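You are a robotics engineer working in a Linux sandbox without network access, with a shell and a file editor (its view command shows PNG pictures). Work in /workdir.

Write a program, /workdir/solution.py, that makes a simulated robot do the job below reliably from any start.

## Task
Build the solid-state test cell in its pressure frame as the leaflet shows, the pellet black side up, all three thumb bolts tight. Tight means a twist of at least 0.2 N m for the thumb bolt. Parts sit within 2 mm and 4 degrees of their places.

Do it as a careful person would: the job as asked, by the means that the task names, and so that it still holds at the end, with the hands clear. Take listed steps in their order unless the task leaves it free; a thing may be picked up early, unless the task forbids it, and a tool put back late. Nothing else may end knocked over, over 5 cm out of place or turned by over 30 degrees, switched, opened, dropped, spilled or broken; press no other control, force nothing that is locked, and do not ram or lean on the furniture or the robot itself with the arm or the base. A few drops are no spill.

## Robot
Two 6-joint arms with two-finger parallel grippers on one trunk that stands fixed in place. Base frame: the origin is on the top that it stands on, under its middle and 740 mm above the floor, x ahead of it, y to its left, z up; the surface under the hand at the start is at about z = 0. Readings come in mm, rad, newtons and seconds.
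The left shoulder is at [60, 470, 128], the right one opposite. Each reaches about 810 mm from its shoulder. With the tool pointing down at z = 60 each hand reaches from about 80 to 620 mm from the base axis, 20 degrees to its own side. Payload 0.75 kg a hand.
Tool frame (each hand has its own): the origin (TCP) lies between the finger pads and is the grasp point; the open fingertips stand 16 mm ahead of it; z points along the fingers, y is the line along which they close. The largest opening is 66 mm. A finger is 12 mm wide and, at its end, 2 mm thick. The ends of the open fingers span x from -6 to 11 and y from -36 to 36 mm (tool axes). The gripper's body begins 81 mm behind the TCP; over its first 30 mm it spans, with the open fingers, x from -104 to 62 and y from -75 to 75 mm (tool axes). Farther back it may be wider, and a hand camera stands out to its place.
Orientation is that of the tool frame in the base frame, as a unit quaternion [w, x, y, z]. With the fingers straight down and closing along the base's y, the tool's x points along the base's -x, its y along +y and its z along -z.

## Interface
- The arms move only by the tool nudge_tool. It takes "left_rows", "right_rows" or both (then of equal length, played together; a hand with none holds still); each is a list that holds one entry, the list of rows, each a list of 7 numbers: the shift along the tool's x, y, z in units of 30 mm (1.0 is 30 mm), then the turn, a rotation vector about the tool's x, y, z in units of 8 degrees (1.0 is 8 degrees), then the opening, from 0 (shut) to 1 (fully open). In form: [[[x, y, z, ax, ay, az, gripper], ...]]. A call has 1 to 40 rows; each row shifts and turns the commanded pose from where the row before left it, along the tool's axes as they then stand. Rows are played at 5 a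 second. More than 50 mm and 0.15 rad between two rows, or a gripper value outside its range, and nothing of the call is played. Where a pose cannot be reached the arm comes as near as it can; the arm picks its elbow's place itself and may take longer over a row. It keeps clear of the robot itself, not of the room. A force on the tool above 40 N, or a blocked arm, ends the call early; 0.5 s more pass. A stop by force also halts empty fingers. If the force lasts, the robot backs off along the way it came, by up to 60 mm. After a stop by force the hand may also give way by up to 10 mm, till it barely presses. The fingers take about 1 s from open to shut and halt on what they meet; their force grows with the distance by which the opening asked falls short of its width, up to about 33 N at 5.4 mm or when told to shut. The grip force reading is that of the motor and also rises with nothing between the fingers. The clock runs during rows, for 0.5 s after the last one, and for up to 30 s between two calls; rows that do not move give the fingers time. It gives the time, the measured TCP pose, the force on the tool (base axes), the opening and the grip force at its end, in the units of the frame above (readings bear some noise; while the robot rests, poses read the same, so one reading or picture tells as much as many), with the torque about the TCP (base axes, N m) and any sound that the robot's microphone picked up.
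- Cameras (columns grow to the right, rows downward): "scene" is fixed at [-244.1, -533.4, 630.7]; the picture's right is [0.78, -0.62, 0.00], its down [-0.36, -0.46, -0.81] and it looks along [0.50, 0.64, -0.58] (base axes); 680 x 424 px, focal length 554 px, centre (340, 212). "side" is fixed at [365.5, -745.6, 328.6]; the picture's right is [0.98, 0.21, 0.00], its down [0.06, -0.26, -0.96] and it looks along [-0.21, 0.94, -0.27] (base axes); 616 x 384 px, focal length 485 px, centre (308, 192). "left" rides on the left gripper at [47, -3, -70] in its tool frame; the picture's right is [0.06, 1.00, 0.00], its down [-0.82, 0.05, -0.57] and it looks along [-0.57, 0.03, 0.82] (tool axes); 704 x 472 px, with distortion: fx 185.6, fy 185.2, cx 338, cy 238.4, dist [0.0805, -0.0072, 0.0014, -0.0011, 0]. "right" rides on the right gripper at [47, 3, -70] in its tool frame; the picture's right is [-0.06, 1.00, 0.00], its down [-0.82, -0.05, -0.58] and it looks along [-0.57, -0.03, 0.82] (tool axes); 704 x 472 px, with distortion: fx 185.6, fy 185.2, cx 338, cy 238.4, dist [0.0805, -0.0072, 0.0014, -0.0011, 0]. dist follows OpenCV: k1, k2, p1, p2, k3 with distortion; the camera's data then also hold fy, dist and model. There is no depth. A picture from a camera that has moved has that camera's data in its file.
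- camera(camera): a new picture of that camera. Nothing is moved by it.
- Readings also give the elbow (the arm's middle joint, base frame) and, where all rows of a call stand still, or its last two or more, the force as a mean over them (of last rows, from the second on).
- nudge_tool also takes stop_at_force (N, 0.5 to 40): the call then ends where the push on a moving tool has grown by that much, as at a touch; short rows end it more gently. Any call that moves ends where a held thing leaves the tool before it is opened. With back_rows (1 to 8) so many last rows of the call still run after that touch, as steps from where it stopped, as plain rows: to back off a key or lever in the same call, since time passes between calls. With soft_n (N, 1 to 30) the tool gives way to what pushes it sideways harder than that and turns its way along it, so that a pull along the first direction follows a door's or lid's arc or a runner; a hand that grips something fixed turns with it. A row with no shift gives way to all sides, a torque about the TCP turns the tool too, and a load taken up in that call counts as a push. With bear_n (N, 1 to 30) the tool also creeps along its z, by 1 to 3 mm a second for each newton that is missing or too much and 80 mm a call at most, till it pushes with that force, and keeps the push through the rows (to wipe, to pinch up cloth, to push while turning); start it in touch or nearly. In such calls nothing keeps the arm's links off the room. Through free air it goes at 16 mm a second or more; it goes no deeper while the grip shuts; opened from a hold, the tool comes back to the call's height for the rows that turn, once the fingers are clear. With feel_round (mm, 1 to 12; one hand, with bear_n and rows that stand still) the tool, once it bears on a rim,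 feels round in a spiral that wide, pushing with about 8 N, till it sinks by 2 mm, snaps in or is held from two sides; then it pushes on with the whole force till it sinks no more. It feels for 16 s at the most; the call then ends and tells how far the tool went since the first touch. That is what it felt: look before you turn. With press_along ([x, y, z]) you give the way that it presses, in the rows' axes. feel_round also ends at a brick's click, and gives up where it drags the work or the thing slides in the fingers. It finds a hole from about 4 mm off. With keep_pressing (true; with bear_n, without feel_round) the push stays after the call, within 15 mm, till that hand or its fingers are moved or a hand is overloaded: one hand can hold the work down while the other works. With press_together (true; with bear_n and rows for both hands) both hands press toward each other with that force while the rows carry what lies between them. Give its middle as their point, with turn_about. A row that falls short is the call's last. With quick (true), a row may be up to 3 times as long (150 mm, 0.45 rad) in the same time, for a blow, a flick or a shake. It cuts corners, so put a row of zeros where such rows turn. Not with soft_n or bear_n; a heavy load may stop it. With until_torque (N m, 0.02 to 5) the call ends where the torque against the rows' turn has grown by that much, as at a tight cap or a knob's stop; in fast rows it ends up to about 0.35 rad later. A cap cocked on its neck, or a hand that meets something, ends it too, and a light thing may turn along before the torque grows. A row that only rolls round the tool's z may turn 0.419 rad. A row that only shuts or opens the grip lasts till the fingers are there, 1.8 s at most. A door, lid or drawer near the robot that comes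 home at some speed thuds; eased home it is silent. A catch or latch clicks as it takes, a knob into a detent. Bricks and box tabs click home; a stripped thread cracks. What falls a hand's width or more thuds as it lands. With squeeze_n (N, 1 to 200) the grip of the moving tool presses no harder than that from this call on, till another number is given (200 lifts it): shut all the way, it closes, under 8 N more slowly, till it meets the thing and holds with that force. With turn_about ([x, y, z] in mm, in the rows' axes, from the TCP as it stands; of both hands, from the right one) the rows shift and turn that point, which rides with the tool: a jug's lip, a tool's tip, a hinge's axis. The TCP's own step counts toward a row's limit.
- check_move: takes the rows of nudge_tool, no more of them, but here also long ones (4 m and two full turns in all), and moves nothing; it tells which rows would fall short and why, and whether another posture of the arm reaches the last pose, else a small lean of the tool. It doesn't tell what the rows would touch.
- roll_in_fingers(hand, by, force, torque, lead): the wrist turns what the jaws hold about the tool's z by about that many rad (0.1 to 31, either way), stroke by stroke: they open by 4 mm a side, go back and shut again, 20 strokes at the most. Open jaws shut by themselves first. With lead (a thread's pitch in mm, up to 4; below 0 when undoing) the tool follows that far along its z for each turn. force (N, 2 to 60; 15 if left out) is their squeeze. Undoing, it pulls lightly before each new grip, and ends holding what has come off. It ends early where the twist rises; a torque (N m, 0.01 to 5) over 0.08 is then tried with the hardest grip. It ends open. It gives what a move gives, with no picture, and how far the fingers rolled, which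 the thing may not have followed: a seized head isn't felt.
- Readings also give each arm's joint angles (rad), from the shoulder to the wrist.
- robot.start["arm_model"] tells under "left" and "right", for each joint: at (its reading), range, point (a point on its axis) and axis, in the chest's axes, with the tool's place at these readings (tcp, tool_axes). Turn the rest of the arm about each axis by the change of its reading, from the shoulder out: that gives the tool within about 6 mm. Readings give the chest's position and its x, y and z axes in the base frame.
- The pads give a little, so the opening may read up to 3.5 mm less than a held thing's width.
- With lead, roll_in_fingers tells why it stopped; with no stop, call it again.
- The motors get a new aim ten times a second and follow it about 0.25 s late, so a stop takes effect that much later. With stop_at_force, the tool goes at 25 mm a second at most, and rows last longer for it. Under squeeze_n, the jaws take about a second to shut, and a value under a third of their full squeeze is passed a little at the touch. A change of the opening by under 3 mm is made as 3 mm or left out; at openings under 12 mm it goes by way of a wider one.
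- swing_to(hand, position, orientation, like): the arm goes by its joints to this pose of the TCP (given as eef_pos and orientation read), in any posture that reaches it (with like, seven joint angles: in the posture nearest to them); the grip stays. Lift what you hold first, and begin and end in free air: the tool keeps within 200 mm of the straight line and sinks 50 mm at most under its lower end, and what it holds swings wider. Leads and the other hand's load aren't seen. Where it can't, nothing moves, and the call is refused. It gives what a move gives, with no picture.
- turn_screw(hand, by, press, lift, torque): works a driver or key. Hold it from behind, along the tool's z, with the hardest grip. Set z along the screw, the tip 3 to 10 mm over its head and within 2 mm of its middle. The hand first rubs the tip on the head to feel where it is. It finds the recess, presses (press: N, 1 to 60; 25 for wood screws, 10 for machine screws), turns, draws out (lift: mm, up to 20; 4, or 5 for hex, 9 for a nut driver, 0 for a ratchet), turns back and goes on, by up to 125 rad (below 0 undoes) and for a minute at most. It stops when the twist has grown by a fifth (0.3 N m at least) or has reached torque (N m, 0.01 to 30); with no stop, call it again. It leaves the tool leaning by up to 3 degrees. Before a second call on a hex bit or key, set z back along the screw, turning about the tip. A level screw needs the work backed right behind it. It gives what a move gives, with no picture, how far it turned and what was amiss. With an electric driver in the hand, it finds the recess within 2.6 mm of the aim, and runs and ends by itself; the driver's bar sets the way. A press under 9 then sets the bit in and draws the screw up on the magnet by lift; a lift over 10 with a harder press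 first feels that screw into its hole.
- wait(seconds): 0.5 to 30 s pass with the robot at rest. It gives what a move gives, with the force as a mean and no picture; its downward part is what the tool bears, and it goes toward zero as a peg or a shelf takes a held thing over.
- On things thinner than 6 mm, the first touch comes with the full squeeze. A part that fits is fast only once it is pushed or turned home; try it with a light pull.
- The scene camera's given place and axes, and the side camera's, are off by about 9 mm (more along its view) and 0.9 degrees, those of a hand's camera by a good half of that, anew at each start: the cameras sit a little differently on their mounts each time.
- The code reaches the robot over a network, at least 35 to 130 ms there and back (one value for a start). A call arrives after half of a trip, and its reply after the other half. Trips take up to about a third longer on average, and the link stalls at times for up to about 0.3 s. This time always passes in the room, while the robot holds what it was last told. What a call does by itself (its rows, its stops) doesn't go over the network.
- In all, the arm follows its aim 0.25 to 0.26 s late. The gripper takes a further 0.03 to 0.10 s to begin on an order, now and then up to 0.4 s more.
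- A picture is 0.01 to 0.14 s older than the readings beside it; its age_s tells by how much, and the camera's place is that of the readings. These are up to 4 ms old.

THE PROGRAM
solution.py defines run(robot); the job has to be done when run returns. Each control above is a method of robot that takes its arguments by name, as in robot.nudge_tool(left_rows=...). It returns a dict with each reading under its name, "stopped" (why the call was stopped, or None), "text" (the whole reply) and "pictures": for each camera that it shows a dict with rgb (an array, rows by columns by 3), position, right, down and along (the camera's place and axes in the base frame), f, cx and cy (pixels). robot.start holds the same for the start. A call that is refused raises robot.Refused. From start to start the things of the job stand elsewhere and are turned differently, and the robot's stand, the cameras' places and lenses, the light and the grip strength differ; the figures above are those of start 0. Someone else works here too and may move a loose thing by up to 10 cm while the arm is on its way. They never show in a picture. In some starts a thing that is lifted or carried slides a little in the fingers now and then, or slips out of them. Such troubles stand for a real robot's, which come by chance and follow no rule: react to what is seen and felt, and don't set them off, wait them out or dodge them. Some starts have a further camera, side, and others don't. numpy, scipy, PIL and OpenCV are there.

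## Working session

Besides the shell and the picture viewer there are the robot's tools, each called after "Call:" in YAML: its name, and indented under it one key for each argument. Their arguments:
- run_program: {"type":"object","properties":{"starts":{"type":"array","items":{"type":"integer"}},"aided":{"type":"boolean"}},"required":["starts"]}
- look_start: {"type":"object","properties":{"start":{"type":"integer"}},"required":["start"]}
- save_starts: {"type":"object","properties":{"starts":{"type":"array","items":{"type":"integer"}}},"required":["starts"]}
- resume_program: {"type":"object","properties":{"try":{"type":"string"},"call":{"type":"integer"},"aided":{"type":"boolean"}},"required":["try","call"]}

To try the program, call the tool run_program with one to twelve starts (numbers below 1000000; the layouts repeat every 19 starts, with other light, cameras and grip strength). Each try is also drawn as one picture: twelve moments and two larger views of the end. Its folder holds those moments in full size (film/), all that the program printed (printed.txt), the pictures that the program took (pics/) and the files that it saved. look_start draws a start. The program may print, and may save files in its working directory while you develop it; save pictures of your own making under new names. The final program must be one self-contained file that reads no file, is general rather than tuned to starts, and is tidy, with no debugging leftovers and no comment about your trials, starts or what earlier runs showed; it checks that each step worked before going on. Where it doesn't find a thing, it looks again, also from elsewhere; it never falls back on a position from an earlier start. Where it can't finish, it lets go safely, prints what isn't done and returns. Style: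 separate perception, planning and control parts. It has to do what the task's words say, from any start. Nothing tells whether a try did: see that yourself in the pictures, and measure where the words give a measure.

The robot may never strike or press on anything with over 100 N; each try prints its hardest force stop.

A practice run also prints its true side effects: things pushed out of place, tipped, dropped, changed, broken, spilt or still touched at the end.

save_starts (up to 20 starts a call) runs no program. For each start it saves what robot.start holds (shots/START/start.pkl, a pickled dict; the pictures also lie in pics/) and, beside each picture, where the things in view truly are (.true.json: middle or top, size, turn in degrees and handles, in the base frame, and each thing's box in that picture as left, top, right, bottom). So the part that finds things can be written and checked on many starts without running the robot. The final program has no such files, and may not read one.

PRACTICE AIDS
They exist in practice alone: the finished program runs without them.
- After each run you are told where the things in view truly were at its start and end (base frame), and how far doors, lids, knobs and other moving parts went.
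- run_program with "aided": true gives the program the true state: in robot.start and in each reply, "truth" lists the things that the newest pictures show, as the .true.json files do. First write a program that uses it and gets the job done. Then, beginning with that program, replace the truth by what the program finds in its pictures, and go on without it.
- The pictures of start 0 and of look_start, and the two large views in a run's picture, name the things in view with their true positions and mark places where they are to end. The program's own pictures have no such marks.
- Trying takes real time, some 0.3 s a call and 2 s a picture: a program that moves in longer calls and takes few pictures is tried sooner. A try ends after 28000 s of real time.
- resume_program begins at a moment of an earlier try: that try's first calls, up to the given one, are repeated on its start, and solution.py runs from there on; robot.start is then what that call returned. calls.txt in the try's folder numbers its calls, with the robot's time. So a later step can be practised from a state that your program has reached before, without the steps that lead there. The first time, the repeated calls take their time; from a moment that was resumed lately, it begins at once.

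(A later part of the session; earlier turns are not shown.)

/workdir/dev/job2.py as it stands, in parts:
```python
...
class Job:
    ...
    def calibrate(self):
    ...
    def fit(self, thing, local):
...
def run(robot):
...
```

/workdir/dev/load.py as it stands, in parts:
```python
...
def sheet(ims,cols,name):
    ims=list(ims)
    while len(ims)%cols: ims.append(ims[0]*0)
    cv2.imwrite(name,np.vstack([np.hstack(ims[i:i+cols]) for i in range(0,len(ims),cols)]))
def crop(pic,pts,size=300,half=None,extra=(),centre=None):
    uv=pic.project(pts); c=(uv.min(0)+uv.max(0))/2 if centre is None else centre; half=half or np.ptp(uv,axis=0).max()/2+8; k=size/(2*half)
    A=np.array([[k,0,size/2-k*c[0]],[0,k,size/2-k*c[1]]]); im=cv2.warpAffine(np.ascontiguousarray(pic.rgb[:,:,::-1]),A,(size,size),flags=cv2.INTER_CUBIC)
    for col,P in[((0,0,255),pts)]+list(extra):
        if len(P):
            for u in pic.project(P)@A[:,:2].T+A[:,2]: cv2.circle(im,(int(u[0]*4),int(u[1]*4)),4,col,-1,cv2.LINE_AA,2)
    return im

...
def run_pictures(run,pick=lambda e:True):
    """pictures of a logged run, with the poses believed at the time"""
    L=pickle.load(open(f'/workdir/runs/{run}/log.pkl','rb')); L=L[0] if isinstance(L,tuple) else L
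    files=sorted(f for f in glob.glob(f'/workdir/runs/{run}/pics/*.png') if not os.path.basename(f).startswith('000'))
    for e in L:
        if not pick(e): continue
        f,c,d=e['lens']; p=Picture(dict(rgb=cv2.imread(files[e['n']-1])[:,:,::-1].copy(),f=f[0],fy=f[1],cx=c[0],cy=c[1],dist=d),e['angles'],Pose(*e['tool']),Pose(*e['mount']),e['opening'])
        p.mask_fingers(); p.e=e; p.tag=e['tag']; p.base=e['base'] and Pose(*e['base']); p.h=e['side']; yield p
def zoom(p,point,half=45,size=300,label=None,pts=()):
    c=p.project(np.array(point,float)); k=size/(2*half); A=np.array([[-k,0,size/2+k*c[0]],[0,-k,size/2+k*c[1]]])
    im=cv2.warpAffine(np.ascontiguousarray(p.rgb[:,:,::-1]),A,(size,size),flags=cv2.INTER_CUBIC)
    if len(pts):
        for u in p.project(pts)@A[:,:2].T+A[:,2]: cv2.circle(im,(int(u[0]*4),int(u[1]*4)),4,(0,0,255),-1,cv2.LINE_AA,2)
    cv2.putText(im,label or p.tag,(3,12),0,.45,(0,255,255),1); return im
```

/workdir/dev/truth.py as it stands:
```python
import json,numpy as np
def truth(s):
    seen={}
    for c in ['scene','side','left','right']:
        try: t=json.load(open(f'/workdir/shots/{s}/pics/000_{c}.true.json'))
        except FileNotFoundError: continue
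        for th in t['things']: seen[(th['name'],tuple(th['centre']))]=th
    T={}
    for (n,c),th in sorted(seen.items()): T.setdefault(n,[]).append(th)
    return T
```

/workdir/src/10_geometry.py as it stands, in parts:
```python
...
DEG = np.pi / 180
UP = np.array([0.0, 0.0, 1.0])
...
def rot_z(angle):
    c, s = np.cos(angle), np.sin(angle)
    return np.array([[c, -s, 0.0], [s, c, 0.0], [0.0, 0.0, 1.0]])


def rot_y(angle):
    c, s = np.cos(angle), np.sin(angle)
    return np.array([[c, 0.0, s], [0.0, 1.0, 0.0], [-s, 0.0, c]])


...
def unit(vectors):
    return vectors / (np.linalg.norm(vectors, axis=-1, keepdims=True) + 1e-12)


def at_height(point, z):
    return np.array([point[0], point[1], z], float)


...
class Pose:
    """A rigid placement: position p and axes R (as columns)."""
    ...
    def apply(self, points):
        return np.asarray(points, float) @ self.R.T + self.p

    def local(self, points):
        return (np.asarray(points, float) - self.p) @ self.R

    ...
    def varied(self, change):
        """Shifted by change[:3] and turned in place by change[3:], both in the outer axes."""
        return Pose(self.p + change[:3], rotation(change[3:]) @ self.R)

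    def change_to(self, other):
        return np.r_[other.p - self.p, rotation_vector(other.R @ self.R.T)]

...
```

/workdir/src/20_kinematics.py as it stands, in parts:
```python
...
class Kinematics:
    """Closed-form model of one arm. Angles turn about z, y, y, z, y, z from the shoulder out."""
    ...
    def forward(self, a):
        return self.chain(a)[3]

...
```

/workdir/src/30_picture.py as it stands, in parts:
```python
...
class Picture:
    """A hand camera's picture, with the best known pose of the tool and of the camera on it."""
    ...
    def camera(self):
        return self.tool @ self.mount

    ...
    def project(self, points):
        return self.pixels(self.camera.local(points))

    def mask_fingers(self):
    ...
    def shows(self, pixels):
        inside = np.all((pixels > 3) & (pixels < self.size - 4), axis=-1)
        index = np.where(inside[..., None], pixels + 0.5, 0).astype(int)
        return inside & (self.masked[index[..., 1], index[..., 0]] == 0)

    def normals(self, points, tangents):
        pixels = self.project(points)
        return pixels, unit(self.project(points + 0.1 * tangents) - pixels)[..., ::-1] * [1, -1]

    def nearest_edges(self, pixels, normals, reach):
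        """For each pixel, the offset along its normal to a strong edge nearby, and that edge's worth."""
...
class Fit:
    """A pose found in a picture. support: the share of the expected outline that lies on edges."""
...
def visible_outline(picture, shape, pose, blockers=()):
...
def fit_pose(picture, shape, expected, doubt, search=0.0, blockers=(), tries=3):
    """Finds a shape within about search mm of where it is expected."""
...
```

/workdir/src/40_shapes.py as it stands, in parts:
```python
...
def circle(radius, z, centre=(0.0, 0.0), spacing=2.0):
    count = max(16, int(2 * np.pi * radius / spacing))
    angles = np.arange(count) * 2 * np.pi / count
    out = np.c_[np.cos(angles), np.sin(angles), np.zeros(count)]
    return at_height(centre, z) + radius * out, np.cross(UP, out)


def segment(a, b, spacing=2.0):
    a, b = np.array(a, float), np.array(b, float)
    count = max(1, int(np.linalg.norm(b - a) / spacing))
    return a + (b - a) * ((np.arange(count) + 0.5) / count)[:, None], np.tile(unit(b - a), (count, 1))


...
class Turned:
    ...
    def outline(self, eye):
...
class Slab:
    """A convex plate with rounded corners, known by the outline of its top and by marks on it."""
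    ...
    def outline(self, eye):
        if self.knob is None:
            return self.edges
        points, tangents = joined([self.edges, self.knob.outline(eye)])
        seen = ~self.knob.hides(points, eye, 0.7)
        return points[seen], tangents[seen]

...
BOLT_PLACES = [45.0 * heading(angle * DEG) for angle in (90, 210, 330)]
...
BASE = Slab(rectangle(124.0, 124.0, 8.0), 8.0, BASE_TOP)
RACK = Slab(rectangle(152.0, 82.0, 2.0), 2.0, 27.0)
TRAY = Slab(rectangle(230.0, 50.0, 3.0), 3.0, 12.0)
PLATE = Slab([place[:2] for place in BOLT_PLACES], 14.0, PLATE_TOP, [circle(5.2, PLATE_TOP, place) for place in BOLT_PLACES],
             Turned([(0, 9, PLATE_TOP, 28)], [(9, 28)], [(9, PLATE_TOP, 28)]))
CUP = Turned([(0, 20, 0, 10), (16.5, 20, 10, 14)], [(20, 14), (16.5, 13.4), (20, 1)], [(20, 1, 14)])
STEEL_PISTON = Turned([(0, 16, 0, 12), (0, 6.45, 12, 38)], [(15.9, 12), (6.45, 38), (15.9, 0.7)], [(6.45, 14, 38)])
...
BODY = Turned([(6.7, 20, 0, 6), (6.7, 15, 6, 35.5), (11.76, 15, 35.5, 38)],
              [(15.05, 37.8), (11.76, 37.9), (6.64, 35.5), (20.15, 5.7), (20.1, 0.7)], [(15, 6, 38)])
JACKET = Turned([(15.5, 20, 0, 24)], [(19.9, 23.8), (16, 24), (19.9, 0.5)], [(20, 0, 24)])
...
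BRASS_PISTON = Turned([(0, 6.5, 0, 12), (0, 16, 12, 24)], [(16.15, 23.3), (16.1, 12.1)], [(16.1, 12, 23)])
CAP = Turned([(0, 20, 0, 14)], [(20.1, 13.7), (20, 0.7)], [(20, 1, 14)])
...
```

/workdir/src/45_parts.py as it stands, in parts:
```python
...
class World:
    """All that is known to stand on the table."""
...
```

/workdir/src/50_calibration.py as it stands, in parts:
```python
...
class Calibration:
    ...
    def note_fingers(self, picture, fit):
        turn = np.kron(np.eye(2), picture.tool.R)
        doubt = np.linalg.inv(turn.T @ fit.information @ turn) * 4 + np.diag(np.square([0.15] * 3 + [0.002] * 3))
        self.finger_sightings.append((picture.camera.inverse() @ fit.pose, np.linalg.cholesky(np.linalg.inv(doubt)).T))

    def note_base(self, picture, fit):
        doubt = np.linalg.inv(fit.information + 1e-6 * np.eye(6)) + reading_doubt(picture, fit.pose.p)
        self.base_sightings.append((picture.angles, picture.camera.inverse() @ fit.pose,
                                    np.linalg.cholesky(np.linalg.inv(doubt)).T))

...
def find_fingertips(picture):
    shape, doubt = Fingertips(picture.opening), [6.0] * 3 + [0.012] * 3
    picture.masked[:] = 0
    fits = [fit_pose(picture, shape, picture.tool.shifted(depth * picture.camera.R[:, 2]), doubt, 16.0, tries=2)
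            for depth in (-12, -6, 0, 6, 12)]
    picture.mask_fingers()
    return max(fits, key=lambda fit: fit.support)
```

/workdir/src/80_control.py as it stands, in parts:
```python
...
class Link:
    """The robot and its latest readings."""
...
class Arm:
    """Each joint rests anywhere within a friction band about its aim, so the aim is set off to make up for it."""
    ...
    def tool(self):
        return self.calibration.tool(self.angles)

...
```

```bash
cd /workdir && cat >> dev/load.py <<'E'

def survey_set(run,calibrated=True):
    """survey pictures with the run's final calibration recovered from its logged base pictures"""
    s=int(run.split('start')[1]); st=pickle.load(open(f'/workdir/shots/{s if s<38 else s%19}/start.pkl','rb'))
    class R: start=st
    W=World(); L=Link(R); A={h:Arm(L,h,W) for h in('left','right')}
    P=list(run_pictures(run,lambda e:e['tag'] in('survey','fingers','base')))
    for h in A: A[h].calibration.nominal_mount=[p for p in P if p.h==h][0].mount
    for p in P: p.arm=A[p.h]
    def update():
        for p in P: p.tool=p.arm.calibration.tool(p.angles); p.mount=p.arm.calibration.mount; p.mask_fingers()
    update()
    for p in P:
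        if p.tag=='fingers':
            f=find_fingertips(p)
            if f.support>.6: p.arm.calibration.note_fingers(p,f)
    C=[a.calibration for a in A.values()]; base=calibrate(C,P[0].base); update()
    if calibrated:
        for search,doubt in((35,[15]*3+[.05]*3),(4,[3]*3+[.02]*3)):
            for c in C: c.base_sightings=[]
            for p in P:
                if p.tag=='base' or calibrated=='all':
                    f=fit_pose(p,BASE,base,doubt,search)
                    if f.support*f.points>70 and f.support>.7: p.arm.calibration.note_base(p,f)
            base=calibrate(C,base); update()
    return P,A,base
E
cat > /tmp/a.py <<'E'
exec(open('dev/load.py').read())
P,A,base=survey_set('021_start0'); S=[p for p in P if p.tag=='survey']
sheet([cv2.resize(p.rgb[::-1,::-1,::-1],None,fx=.62,fy=.62,interpolation=cv2.INTER_AREA) for p in S[:9]+S[9:12]],3,'tmp/s.png')
E
python3 /tmp/a.py
```

```text
(no output)
```

View /workdir/tmp/s.png

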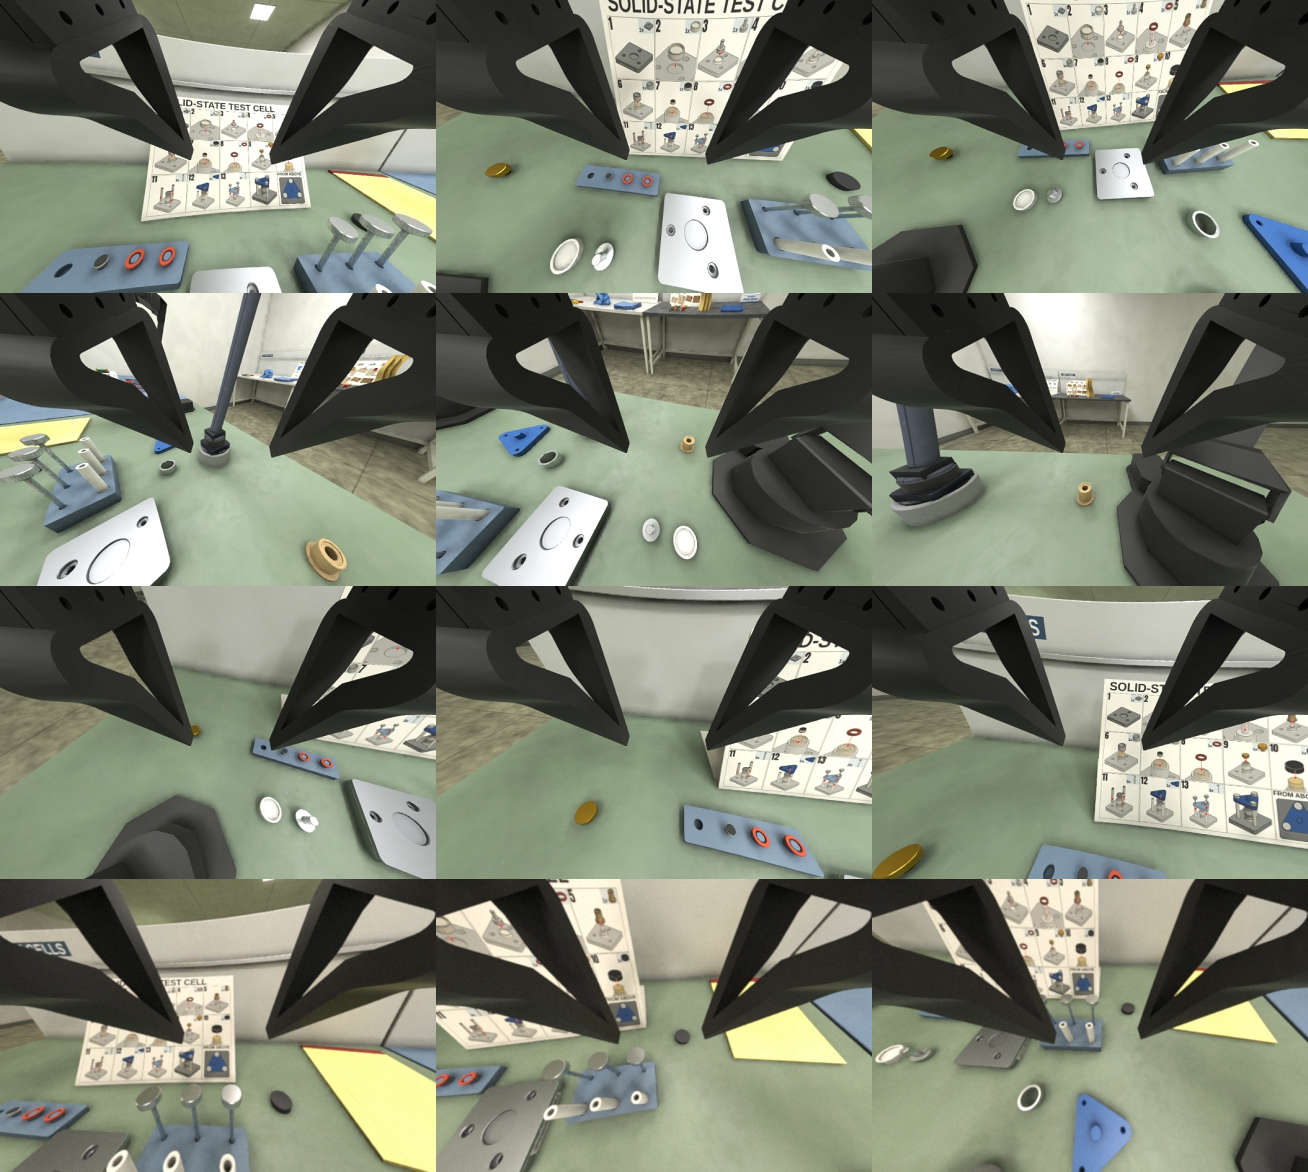

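```bash
cd /workdir && cat > /tmp/a.py <<'E'
exec(open('dev/load.py').read())
P,A,base=survey_set('021_start0','all'); S=[p for p in P if p.tag=='survey']
px=lambda x,y:np.array([703-x/.62,471-y/.62])
def tri(obs):
    r=least_squares(lambda X:np.concatenate([S[i].project(X)-px(*u) for i,u in obs]),[450,50,50.]); return r.x,np.abs(r.fun).max()
print('BL',tri([(0,(141,221)),(9,(75,206)),(8,(1095-872,821-586)),(7,(718-436,788-586))]))
print('BR',tri([(0,(310,207)),(9,(236,205)),(1,(785-436,160))]))
print('TR',tri([(0,(286,99)),(9,(234,97))]))
print('TL',tri([(8,(1104-872,679-586)),(8,(1104-872,679-586))]))
E
python3 /tmp/a.py
```

```text
BL (array([398.62, 292.8 ,   2.61]), np.float64(1.3437595327191048))
BR (array([ 430.91, -129.13,    4.35]), np.float64(3.58573278020566))
TR (array([ 654.1 , -113.63,  273.54]), np.float64(6.284645083054954))
TL (array([860.53, 327.29, 254.38]), np.float64(9.08675986011076e-07))
```

```bash
cd /workdir && cat > /tmp/a.py <<'E'
exec(open('dev/load.py').read())
P,A,base=survey_set('021_start0','all'); S=[p for p in P if p.tag=='survey']
def model(x):
    cx,cy,yaw,lean,w,h,z=x; sh=Slab([(0,-w/2),(h,-w/2),(h,w/2),(0,w/2)],0.01,0.); return sh,Pose([cx,cy,z],rot_z(yaw)@rot_y(lean-np.pi/2))
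x=np.array([415,82,4.4*DEG,26*DEG,422,297,3])
ims=[]
for lean,h in((26,297),(35,330)):
  x[3]=lean*DEG; x[5]=h
  for reach in(20,12,8,5,3,2):
    obs=[]
    sh,pose=model(x)
    for i in(0,1,2,7,8,9,10,11,17):
        p=S[i]; pts,tan=visible_outline(p,sh,pose)
        if len(pts)<5: continue
        uv,n=p.normals(pts,tan); o,w=p.nearest_edges(uv,n,reach); obs.append((p,pose.local(pts)/[x[5],x[4],1],uv+n*o[:,None],n,w))
    def res(y):
        pose=model(y)[1]; return np.concatenate([((p.project(pose.apply(l*[y[5],y[4],1]))-e)*n).sum(1)*w for p,l,e,n,w in obs])
    r=least_squares(res,x,loss='cauchy',f_scale=reach/4,x_scale=[1,1,.01,.01,1,1,1]); x=r.x
  print(x*[1,1,1/DEG,1/DEG,1,1,1],np.median(np.abs(r.fun)))
  sh,pose=model(x); ims+=[crop(S[i],visible_outline(S[i],sh,pose)[0],330)[::-1,::-1] for i in(0,8,9,17)]
sheet(ims,4,'tmp/s.png')
E
python3 /tmp/a.py
```

```text
[413.53  84.03   4.62  29.88 421.29 300.7    5.01] 0.29327350303249844
[413.53  84.03   4.62  29.88 421.29 300.7    5.01] 0.2933590445089989
```

View /workdir/tmp/s.png

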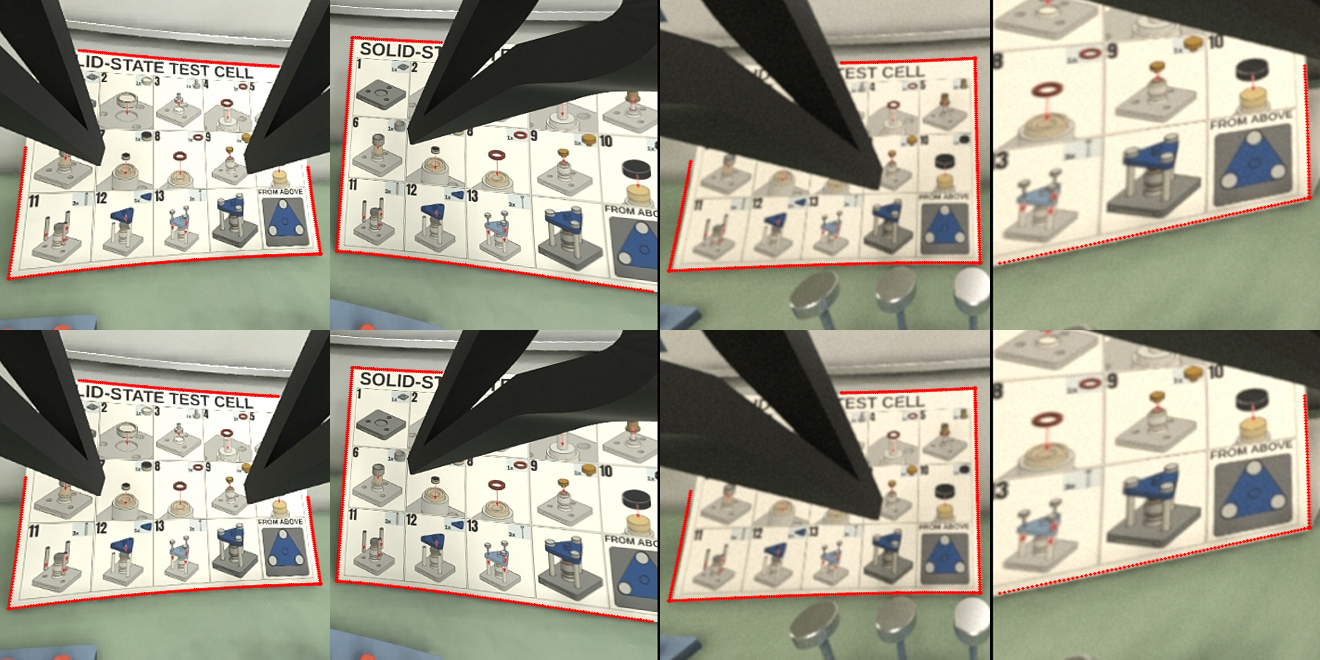

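```bash
cd /workdir && cat > src/60_search.py <<'E'


# =====================================================================
# Perception: searching the table
# =====================================================================

TABLE = (np.array([-170.0, -640.0]), np.array([640.0, 640.0]))


def around(point, reach):
    return point[:2] - reach, point[:2] + reach


class Chart:
    """The edges that pictures show at one height, merged into a plan view, as vectors of twice their angle."""

    CELL = 2.0

    def __init__(self, pictures, height, region):
        self.corner = region[0]
        xs, ys = (np.arange(low, high, self.CELL) for low, high in zip(*region))
        grid = np.stack(np.meshgrid(xs, ys, [height], indexing="ij"), axis=-1)[:, :, 0]
        edges, weights = np.zeros(grid.shape[:2] + (2,), np.float32), np.zeros(grid.shape[:2], np.float32)
        for picture in pictures:
            pixels, sight = picture.project(grid), picture.camera.p - grid
            steepness = sight[..., 2] / np.linalg.norm(sight, axis=-1)
            weight = (picture.shows(pixels) * (steepness > 0.45) * steepness ** 3).astype(np.float32)
            weight = cv2.erode(weight, np.ones((3, 3), np.uint8))
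            plan = cv2.remap(cv2.GaussianBlur(picture.colours, (0, 0), 0.7), pixels.astype(np.float32), None, cv2.INTER_LINEAR)
            gx, gy = (cv2.Sobel(plan, -1, *order) / (4 * plan[:, :, :1] + 320) for order in ((0, 1), (1, 0)))
            double = np.dstack([(gx * gx - gy * gy).sum(axis=2), 2 * (gx * gy).sum(axis=2)])
            strength = np.sqrt(np.linalg.norm(double, axis=2))
            edges += unit(double) * (np.minimum(strength / 0.12, 1.0) * weight)[..., None]
            weights += weight
        self.edges = edges / np.maximum(weights, 0.15)[..., None]

    def places(self, curves, period, count):
        """The poses at which a flat outline, which repeats with this turn, lies best on the edges."""
        points, tangents = curves
        half = int(np.linalg.norm(points[:, :2], axis=1).max() / self.CELL) + 2
        padded = np.pad(self.edges, ((half, half), (half, half), (0, 0)))
        yaws = np.arange(0.0, period, 1.5 / half) if period else np.zeros(1)
        best, best_yaw = np.full(self.edges.shape[:2], -1.0), np.zeros(self.edges.shape[:2])
        for yaw in yaws:
            cells = np.round((points @ rot_z(yaw).T)[:, :2] / self.CELL).astype(int) + half
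            double = 2 * (np.arctan2(tangents[:, 1], tangents[:, 0]) + yaw) + np.pi
            stamp = np.zeros((2 * half + 1, 2 * half + 1, 2), np.float32)
            np.add.at(stamp, tuple(cells.T), np.c_[np.cos(double), np.sin(double)] / len(points))
            score = cv2.matchTemplate(padded, stamp, cv2.TM_CCORR)
            best_yaw[score > best], best = yaw, np.maximum(best, score)
        peaks = np.argwhere((best == cv2.dilate(best, np.ones((9, 9), np.uint8))) & (best > 0.12))
        peaks = sorted(map(tuple, peaks), key=lambda cell: -best[cell])[:count]
        return [(best[cell], Pose(at_height(self.corner + self.CELL * np.array(cell), 0.0), rot_z(best_yaw[cell]))) for cell in peaks]


def best_views(pictures, shape, pose, count, blockers=()):
    """The pictures that show most of a shape, largest."""
    def worth(picture):
        points, _ = visible_outline(picture, shape, pose, blockers)
        share = len(points) / len(shape.outline(pose.local(picture.camera.p))[0])
        sight = picture.camera.p - pose.p
        return (share > 0.5) * share ** 2 * sight[2] / (sight @ sight)

    rated = sorted(((worth(picture), i) for i, picture in enumerate(pictures)), reverse=True)
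    return [pictures[i] for value, i in rated[:count] if value > 0]


def examine(pictures, shape, pose, turn=0.001, slack=4.0, blockers=()):
    """Fits an upright shape near a pose in several pictures at once."""
    fits = [fit_pose(picture, shape, pose, [slack, slack, 1.0, 0.003, 0.003, turn], slack, blockers, tries=1)
            for picture in pictures]
    if not fits:
        return Fit(pose)
    changes, supports = np.array([pose.change_to(fit.pose) for fit in fits]), np.array([fit.support for fit in fits])
    change = np.average(changes, axis=0, weights=supports ** 3 + 1e-6) * [1, 1, 0, 0, 0, 1]
    agreed = supports * np.exp(-(np.linalg.norm(changes[:, :2] - change[:2], axis=1) / 6.0) ** 2)
    return Fit(pose.varied(change), float(np.sort(agreed)[-2:].mean()), max(fit.points for fit in fits))


def table_colour(picture):
    grid = np.stack(np.meshgrid(np.arange(-60.0, 420, 12), np.arange(-400.0, 400, 12), [0.0]), axis=-1).reshape(-1, 3)
    pixels = picture.project(grid)
    colours = picture.rgb[tuple(pixels[picture.shows(pixels)][:, ::-1].round().astype(int).T)] + 1.0
    if len(colours) < 20:
        return np.array([115.0, 130.0, 105.0])
    greenness = colours[:, 1] / colours[:, [0, 2]].max(axis=1) * (colours[:, 1] > 45)
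    return np.median(colours[greenness >= np.median(greenness)], axis=0)


def tint(pictures, points):
    """Lightness, redness and yellowness at some points, beside those of the table."""
    found = []
    for picture in pictures:
        pixels = picture.project(points)
        pixels = pixels[picture.shows(pixels)].round().astype(int)
        if len(pixels):
            r, g, b = np.log((picture.rgb[pixels[:, 1], pixels[:, 0]] + 8.0) / (table_colour(picture) + 8.0)).T
            found.append(np.median([(r + g + b) / 3, r - g, (r + g) / 2 - b], axis=1))
    return np.median(found, axis=0) if found else np.zeros(3)
E
cat > dev/an30.py <<'E'
exec(open('dev/load.py').read()); exec(open('dev/truth.py').read()); import time
def level(shape,z):
    pts,tan=shape.edges if isinstance(shape,Slab) else shape.rims; k=np.abs(pts[:,2]-z)<1.0; return pts[k],tan[k]
SP={'white insulator cup':(CUP,14,0,circle(10,11)[0]),'steel piston':(STEEL_PISTON,12,0,circle(12,12)[0]),'cell body':(BODY,38,0,circle(13.4,38)[0]),'steel jacket':(JACKET,24,0,circle(8,22)[0]),
 'brass piston':(BRASS_PISTON,23.5,0,circle(9,24)[0]),'black insulator cap':(CAP,14,0,circle(12,14)[0]),'pressure plate':(PLATE,12,120*DEG,circle(24,12)[0]),
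 'rack':(RACK,27,np.pi,segment((-70,0,27),(70,0,27))[0]),'tray':(TRAY,12,np.pi,segment((-100,19,12),(100,19,12))[0])}
for s in map(int,sys.argv[1:]):
    P,A,base=survey_set(f'021_start{s}','all'); S=[p for p in P if p.tag=='survey']; T=truth(s); t0=time.time(); charts={}
    sh=base.p[:2]-np.array(T['pressure frame base'][0]['centre'][:2])
    sl=np.mean([t['centre'] for t in T['spacer sleeve']],0); T['rack']=[dict(centre=sl+rot_z(T['spacer sleeve'][0]['yaw']*DEG)@[0,25,0])]; T['tray']=T['cell pellet']
    for n,(shape,z,per,probe) in SP.items():
        zz=round(z); ch=charts.get(zz) or charts.setdefault(zz,Chart(S,zz,TABLE)); out=[]
        for sc,pose in ch.places(level(shape,z),per,6 if not per else 3):
            V=best_views(S,shape,pose,3); f=examine(V,shape,pose,.05 if per else .001); d=f.pose.p[:2]-sh-T[n][0]['centre'][:2]; ok=np.hypot(*d)<15
            if ok or f.support>.4: out.append('%s%.2f/%.2f %s'%('*%s '%np.round(d,1) if ok else '',sc,f.support,np.round(tint(V,f.pose.apply(probe)),2)))
        print(s,n[-8:],' | '.join(out))
    print('t',time.time()-t0)
E
python3 dev/an30.py 0 18 1
```

```text
0 ator cup *[-1.1  0.6] 0.77/0.95 [ 0.46  0.1  -0.11] | 0.73/0.62 [-0.53  0.11 -0.11]
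0 l piston *[-0.2 -0.1] 0.85/0.89 [ 0.27  0.09 -0.1 ] | 0.74/0.41 [0.14 0.23 0.24]
0 ell body *[-0.8  0.1] 0.90/0.89 [0.22 0.19 0.18]
0 l jacket *[ 0.4 -0.8] 0.89/0.79 [-0.75 -0.01 -0.  ] | 0.64/0.41 [0.06 0.23 0.24] | 0.63/0.70 [ 0.46  0.1  -0.11]
0 s piston *[-0.8  3. ] 0.95/0.94 [-0.65  0.33  1.07] | 0.89/0.54 [-0.06  0.24  0.28] | 0.89/0.51 [-0.71 -0.01 -0.01] | 0.61/0.59 [ 0.47  0.1  -0.07]
0 ator cap 0.98/0.96 [ 0.44  0.1  -0.07] | *[ 0.1 -1. ] 0.82/0.91 [-0.52  0.11 -0.11] | 0.65/0.56 [-0.37  0.23  0.34] | 0.59/0.55 [-0.63 -0.   -0.01]
0 re plate *[-8.9 -6.9] 0.93/0.63 [-0.   -0.14 -0.57]
0 rack *[ 0.9 -0.7] 0.66/0.72 [-0.06 -0.03 -0.29] | 0.53/0.56 [-0.15 -0.03 -0.29] | 0.41/0.40 [ 0.42  0.09 -0.12]
0 tray 0.73/0.54 [-0.12  0.   -0.03] | *[-0.4 -2. ] 0.72/0.74 [-0.01 -0.03 -0.28] | 0.72/0.57 [-0.03  0.01 -0.02]
t 13.510549783706665
18 ator cup *[ 0.5 -0.4] 0.77/0.82 [ 0.6   0.11 -0.08] | 0.73/0.40 [-0.58  0.36  1.08] | 0.73/0.64 [-0.51  0.11 -0.11]
18 l piston *[0.6 0.3] 0.85/0.85 [ 0.27  0.09 -0.11] | 0.71/0.53 [-0.56  0.35  1.03]
18 ell body *[ 0.5 -0.2] 0.89/0.84 [0.19 0.22 0.19]
18 l jacket *[-0.  -0.9] 0.71/0.81 [-0.78  0.02 -0.01]
18 s piston *[ 1.3 -0.2] 0.91/0.84 [-0.55  0.36  1.07] | 0.77/0.43 [-0.78  0.01 -0.01] | 0.65/0.70 [-0.26  0.23  0.31] | 0.63/0.53 [0.14 0.24 0.24]
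18 ator cap 0.98/0.83 [ 0.54  0.11 -0.07] | *[-0.6 -0.7] 0.91/0.93 [-0.52  0.11 -0.11] | 0.51/0.56 [-0.73  0.03 -0.02]
18 re plate *[  4.6 -10.3] 0.94/0.67 [-0.01 -0.1  -0.53]
18 rack *[ 1.5 -1.1] 0.67/0.75 [-0.05  0.   -0.28] | 0.41/0.50 [-0.01  0.   -0.26] | 0.39/0.48 [-0.05  0.01 -0.27]
18 tray 0.64/0.75 [-0.02 -0.02 -0.3 ] | *[ 0.8 -1.8] 0.62/0.72 [-0.03 -0.02 -0.3 ] | 0.44/0.58 [-0.01 -0.03 -0.3 ]
t 13.375998258590698
1 ator cup *[-1.1  0.1] 0.79/0.75 [ 0.57  0.11 -0.08] | 0.69/0.64 [-0.56  0.12 -0.11]
1 l piston 0.79/0.41 [0.16 0.31 0.95]
1 ell body *[-3.1  2.7] 0.85/0.76 [0.12 0.22 0.23]
1 l jacket *[-3.1 -1.7] 0.91/0.83 [-0.92 -0.01  0.  ] | 0.50/0.64 [ 0.54  0.1  -0.07] | 0.49/0.46 [-0.57  0.1  -0.11]
1 s piston *[-1.8 -0.5] 0.98/0.60 [0.16 0.32 1.01] | 0.87/0.44 [-0.9  -0.01  0.01] | 0.48/0.49 [-0.1  -0.22 -0.68]
1 ator cap 0.99/0.78 [ 0.55  0.11 -0.07] | *[0.3 0.1] 0.89/0.94 [-0.57  0.12 -0.11]
1 re plate *[-11.2  -3.1] 0.94/0.78 [-0.11 -0.18 -0.66]
1 rack *[-0.3 -1.2] 0.68/0.62 [-0.13 -0.02 -0.29] | 0.44/0.44 [ 0.06  0.09 -0.1 ]
1 tray 0.71/0.84 [-0.03 -0.03 -0.3 ] | *[-2.6 -0.7] 0.68/0.76 [-0.02 -0.02 -0.29] | 0.66/0.64 [-0.01 -0.03 -0.29]
t 13.039236068725586
```

```bash
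cd /workdir && cat > /tmp/a.py <<'E'
exec(open('dev/load.py').read()); exec(open('dev/truth.py').read())
rows=[]
def ortho(p,pose,z,hx,hy,k=2.5):
    g=np.stack(np.meshgrid(np.arange(-hx,hx,1/k),np.arange(hy,-hy,-1/k),[z]),-1)[:,:,0]
    im=cv2.remap(p.rgb[:,:,::-1].copy(),p.project(pose.apply(g)).astype(np.float32),None,cv2.INTER_CUBIC)
    for x in range(-hx+hx%20,hx,20): im[::4,int((x+hx)*k)]=(0,255,255) if x%100==0 else (0,0,0)
    for y in range(-hy+hy%20,hy,20): im[int((hy-y)*k)-1,::4]=(0,255,255) if y==0 else (0,0,0)
    return im
for s in(0,18,1):
    P,A,base=survey_set(f'021_start{s}','all'); S=P; T=truth(s); sh=base.p-at_height(T['pressure frame base'][0]['centre'],0)
    t=T['cell pellet'][0]; tp=Pose(at_height(t['centre'],0)+sh,rot_z(t['yaw']*DEG))
    sl=np.mean([t['centre'] for t in T['spacer sleeve']],0); rp=Pose(at_height(sl,0)+sh,rot_z(T['spacer sleeve'][0]['yaw']*DEG))@Pose([0,25,0])
    rows.append(np.hstack([ortho(best_views(S,TRAY,tp,1)[0],tp,12,140,56),ortho(best_views(S,RACK,rp,1)[0],rp,27,100,56)]))
cv2.imwrite('tmp/s.png',np.vstack(rows))
S=[p for p in P if p.tag=='survey']; pp=Pose(at_height(T['steel piston'][0]['centre'],0)+sh)
V=[p for p in S if p.shows(p.project(pp.p))]; sheet([zoom(p,pp.p,25,150,str(S.index(p))) for p in V],8,'tmp/s2.png')
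a,b=cv2.imread('tmp/s.png'),cv2.imread('tmp/s2.png'); cv2.imwrite('tmp/s.png',np.vstack([a,b[:,:a.shape[1]]]))
E
python3 /tmp/a.py
```

```text
(no output)
```

View /workdir/tmp/s.png

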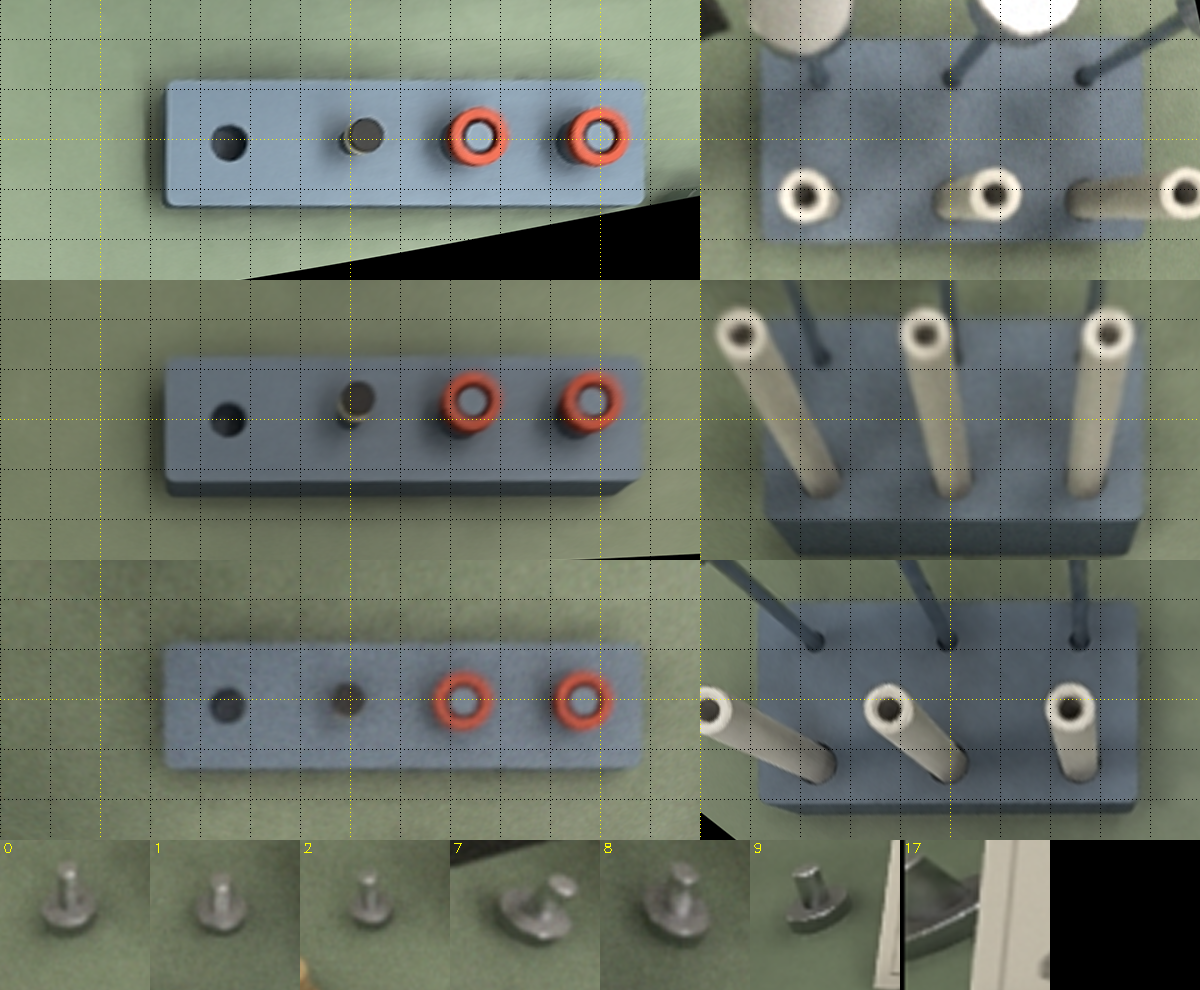

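```bash
cd /workdir && cat > /tmp/a.py <<'E'
exec(open('dev/load.py').read()); exec(open('dev/truth.py').read())
def ortho(p,pose,z,hx,hy,k=2.8,pts=()):
    g=np.stack(np.meshgrid(np.arange(-hx,hx,1/k),np.arange(hy,-hy,-1/k),[z]),-1)[:,:,0]
    im=cv2.remap(p.rgb[:,:,::-1].copy(),p.project(pose.apply(g)).astype(np.float32),None,cv2.INTER_CUBIC)
    for q in pts: cv2.circle(im,(int((q[0]+hx)*k*4),int((hy-q[1])*k*4)),3,(0,0,255),-1,cv2.LINE_AA,2)
    return im
P,A,base=survey_set('021_start0','all')
B=best_views(P,BASE,base,2); row=[ortho(B[0],base,21,70,70,pts=np.vstack([circle(8.5,0,q)[0] for q in BOLT_PLACES]+[circle(21,0)[0],BASE.edges[0]]))]
for run in('021_start0','021_start18'):
    p=list(run_pictures(run,lambda e:e['tag']=='above pressure plate'))[0]; t=[t for t in p.e['things'] if t[0]=='pressure plate'][0]
    f=fit_pose(p,PLATE,Pose(t[1],t[2]),[10,10,.5,.001,.001,.08],15); row.append(ortho(p,f.pose,12,70,70,pts=PLATE.edges[0]))
r2=[]
for p in run_pictures('021_start18',lambda e:e['tag'] in('before turn','after turn','after pressure plate')):
    r2.append(zoom(p,p.base.p+UP*110,110,294))
for p in run_pictures('021_start16',lambda e:e['tag'] in('hover thumb bolt','above thumb bolt')):
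    r2.append(zoom(p,p.tool.apply([20,0,40]),100,294))
a=np.hstack(row); sheet([r2[i] for i in(0,1,2,6,7,8,9,10)],4,'tmp/s.png'); b=cv2.imread('tmp/s.png'); cv2.imwrite('tmp/s.png',np.vstack([a[:,:1176],b]))
for s in range(0,38,3):
    st=pickle.load(open(f'shots/{s}/start.pkl','rb'))
    class R: start=st
    arm=Arm(Link(R),'right',World()); p=Picture(st['pictures']['right'],arm.angles,arm.tool,arm.calibration.mount,66); p.mask_fingers(); print(table_colour(p),end='')
E
python3 /tmp/a.py
```

```text
[136. 147. 118.][135.5 148.  124. ][140. 158. 125.][137. 151. 122.][125. 140. 114.][132. 151. 119.][109. 118.  93.][129. 151. 129.][128. 144. 123.][119. 132. 108.][110. 131. 113.][107. 121.  93.][126. 137. 114.]
```

View /workdir/tmp/s.png

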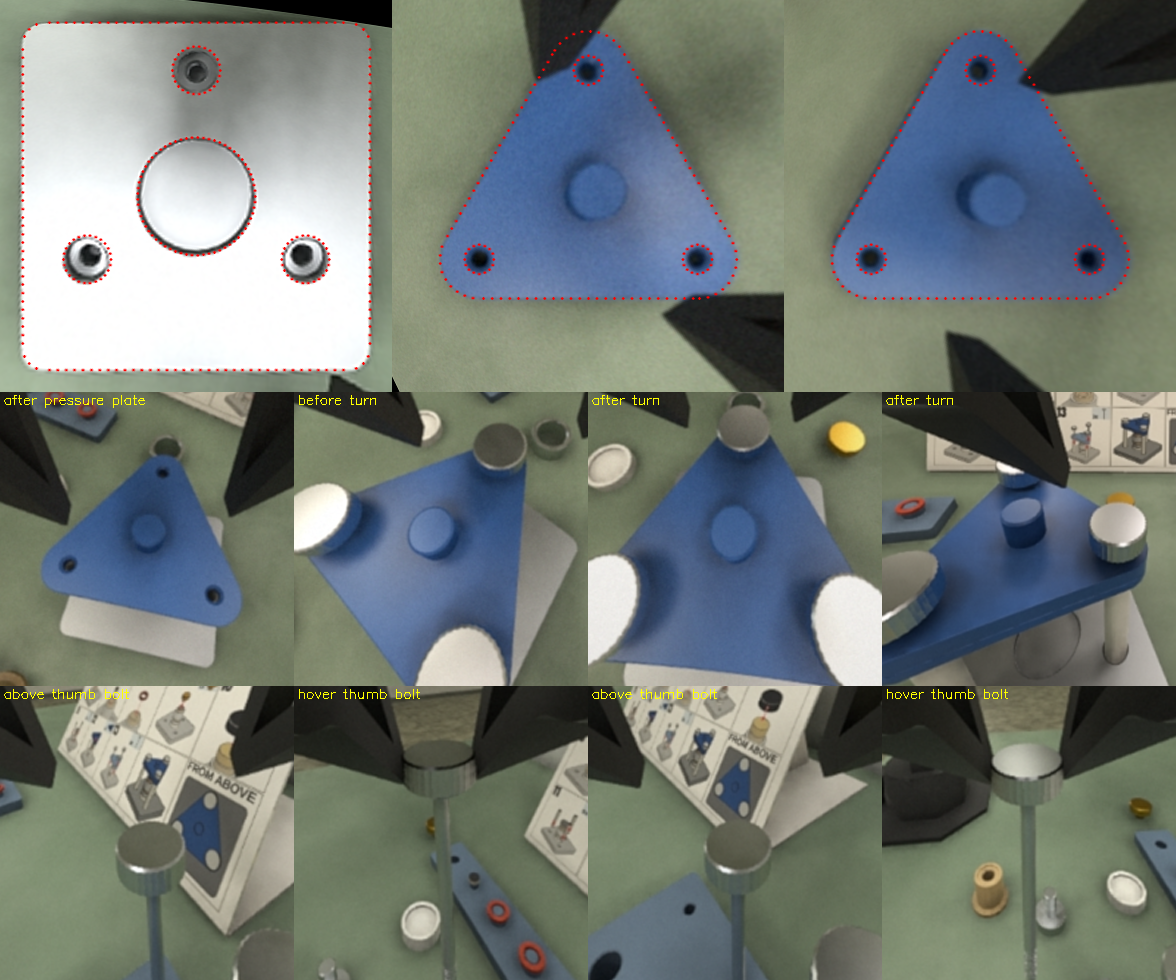

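```bash
cd /workdir && for s in 2 7; do echo == $s; grep -n -A6 "take steel piston" runs/020_start$s/printed.txt | cut -c1-200 | head -8; tail -n 3 runs/020_start$s/printed.txt | cut -c1-250; tail -n 5 runs/020_start$s/calls.txt; done; cat > /tmp/a.py <<'E'
exec(open('dev/load.py').read())
for s in(2,7):
    st=pickle.load(open(f'shots/{s}/start.pkl','rb')); L,M=pickle.load(open(f'runs/020_start{s}/log.pkl','rb'))
    for m in M[-4:]:
        K=Kinematics(st['arm_model'][m[1]],np.array([0,0,128.])); print(m[0],m[1],K.forward(m[4]).p,K.forward(m[5]).p,m[6],m[7])
    print([ (t[0],t[1]) for t in L[-1]['things'] if t[0]=='steel piston'],L[-1]['base'][0])
E
python3 /tmp/a.py
```

```text
== 2
13:take steel piston left 0 d1 [1.65, 2.52, 0.3] 0.7 d2 [-0.15, 0.4, 1.08] 0.71 hold [3.13, 0.18, 36.08] 0.7 open 12.0 18.1
14-Traceback (most recent call last):
15-  File "<frozen runpy>", line 203, in _run_module_as_main
16-  File "<frozen runpy>", line 88, in _run_code
19-  File "solution.py", line 1229, in run
  File "solution.py", line 983, in check
    raise Trouble("the %s arm was stopped: %s" % (self.side, reply["stopped"] or "out of reach"))
<run_path>.Trouble: the left arm was stopped: stopped in row 10 (left hand): the held thing left the tool; the commanded pose is now the measured one
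116 151.4 s nudge_tool
117 151.5 s camera
118 153.3 s nudge_tool
119 154.1 s swing_to
120 157.2 s nudge_tool
== 7
13:take steel piston left 25 d1 [2.21, -1.07, 0.03] 0.65 d2 [-0.13, 0.04, 0.18] 0.65 hold [13.74, -0.01, 35.3] 0.62 open 12.1 18.2
14-Traceback (most recent call last):
15-  File "<frozen runpy>", line 203, in _run_module_as_main
16-  File "<frozen runpy>", line 88, in _run_code
19-  File "solution.py", line 1229, in run
  File "solution.py", line 983, in check
    raise Trouble("the %s arm was stopped: %s" % (self.side, reply["stopped"] or "out of reach"))
<run_path>.Trouble: the left arm was stopped: stopped in row 6 (left hand): the held thing left the tool; the commanded pose is now the measured one
115 146.5 s swing_to
116 147.3 s swing_to
117 149.9 s nudge_tool
118 149.9 s camera
119 151.6 s nudge_tool
swing left [457.4  231.14  35.39] [457.06 229.76  35.86] 148.8 None
play left [457.06 229.76  35.86] [457.19 230.05  35.69] 151.4 None
play left [457.19 230.05  35.69] [457.47 230.03  68.96] 153.3 steel piston
swing left [457.47 230.03  68.96] [457.8  229.81  69.36] 154.1 steel piston
[('steel piston', array([455.5 , 234.92,   1.39]))] [213.23  24.73   0.  ]
swing left [ 48.81 237.36  37.82] [ 49.41 235.78  37.38] 145.7 None
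swing left [ 49.41 235.78  37.38] [ 48.86 237.63  37.48] 146.5 None
swing left [ 48.86 237.63  37.48] [ 49.09 236.14  37.34] 147.3 None
play left [ 49.09 236.14  37.34] [ 50.19 234.83  37.95] 149.9 None
[('steel piston', array([ 48.09, 232.98,   0.21]))] [285.87  16.29   0.  ]
```

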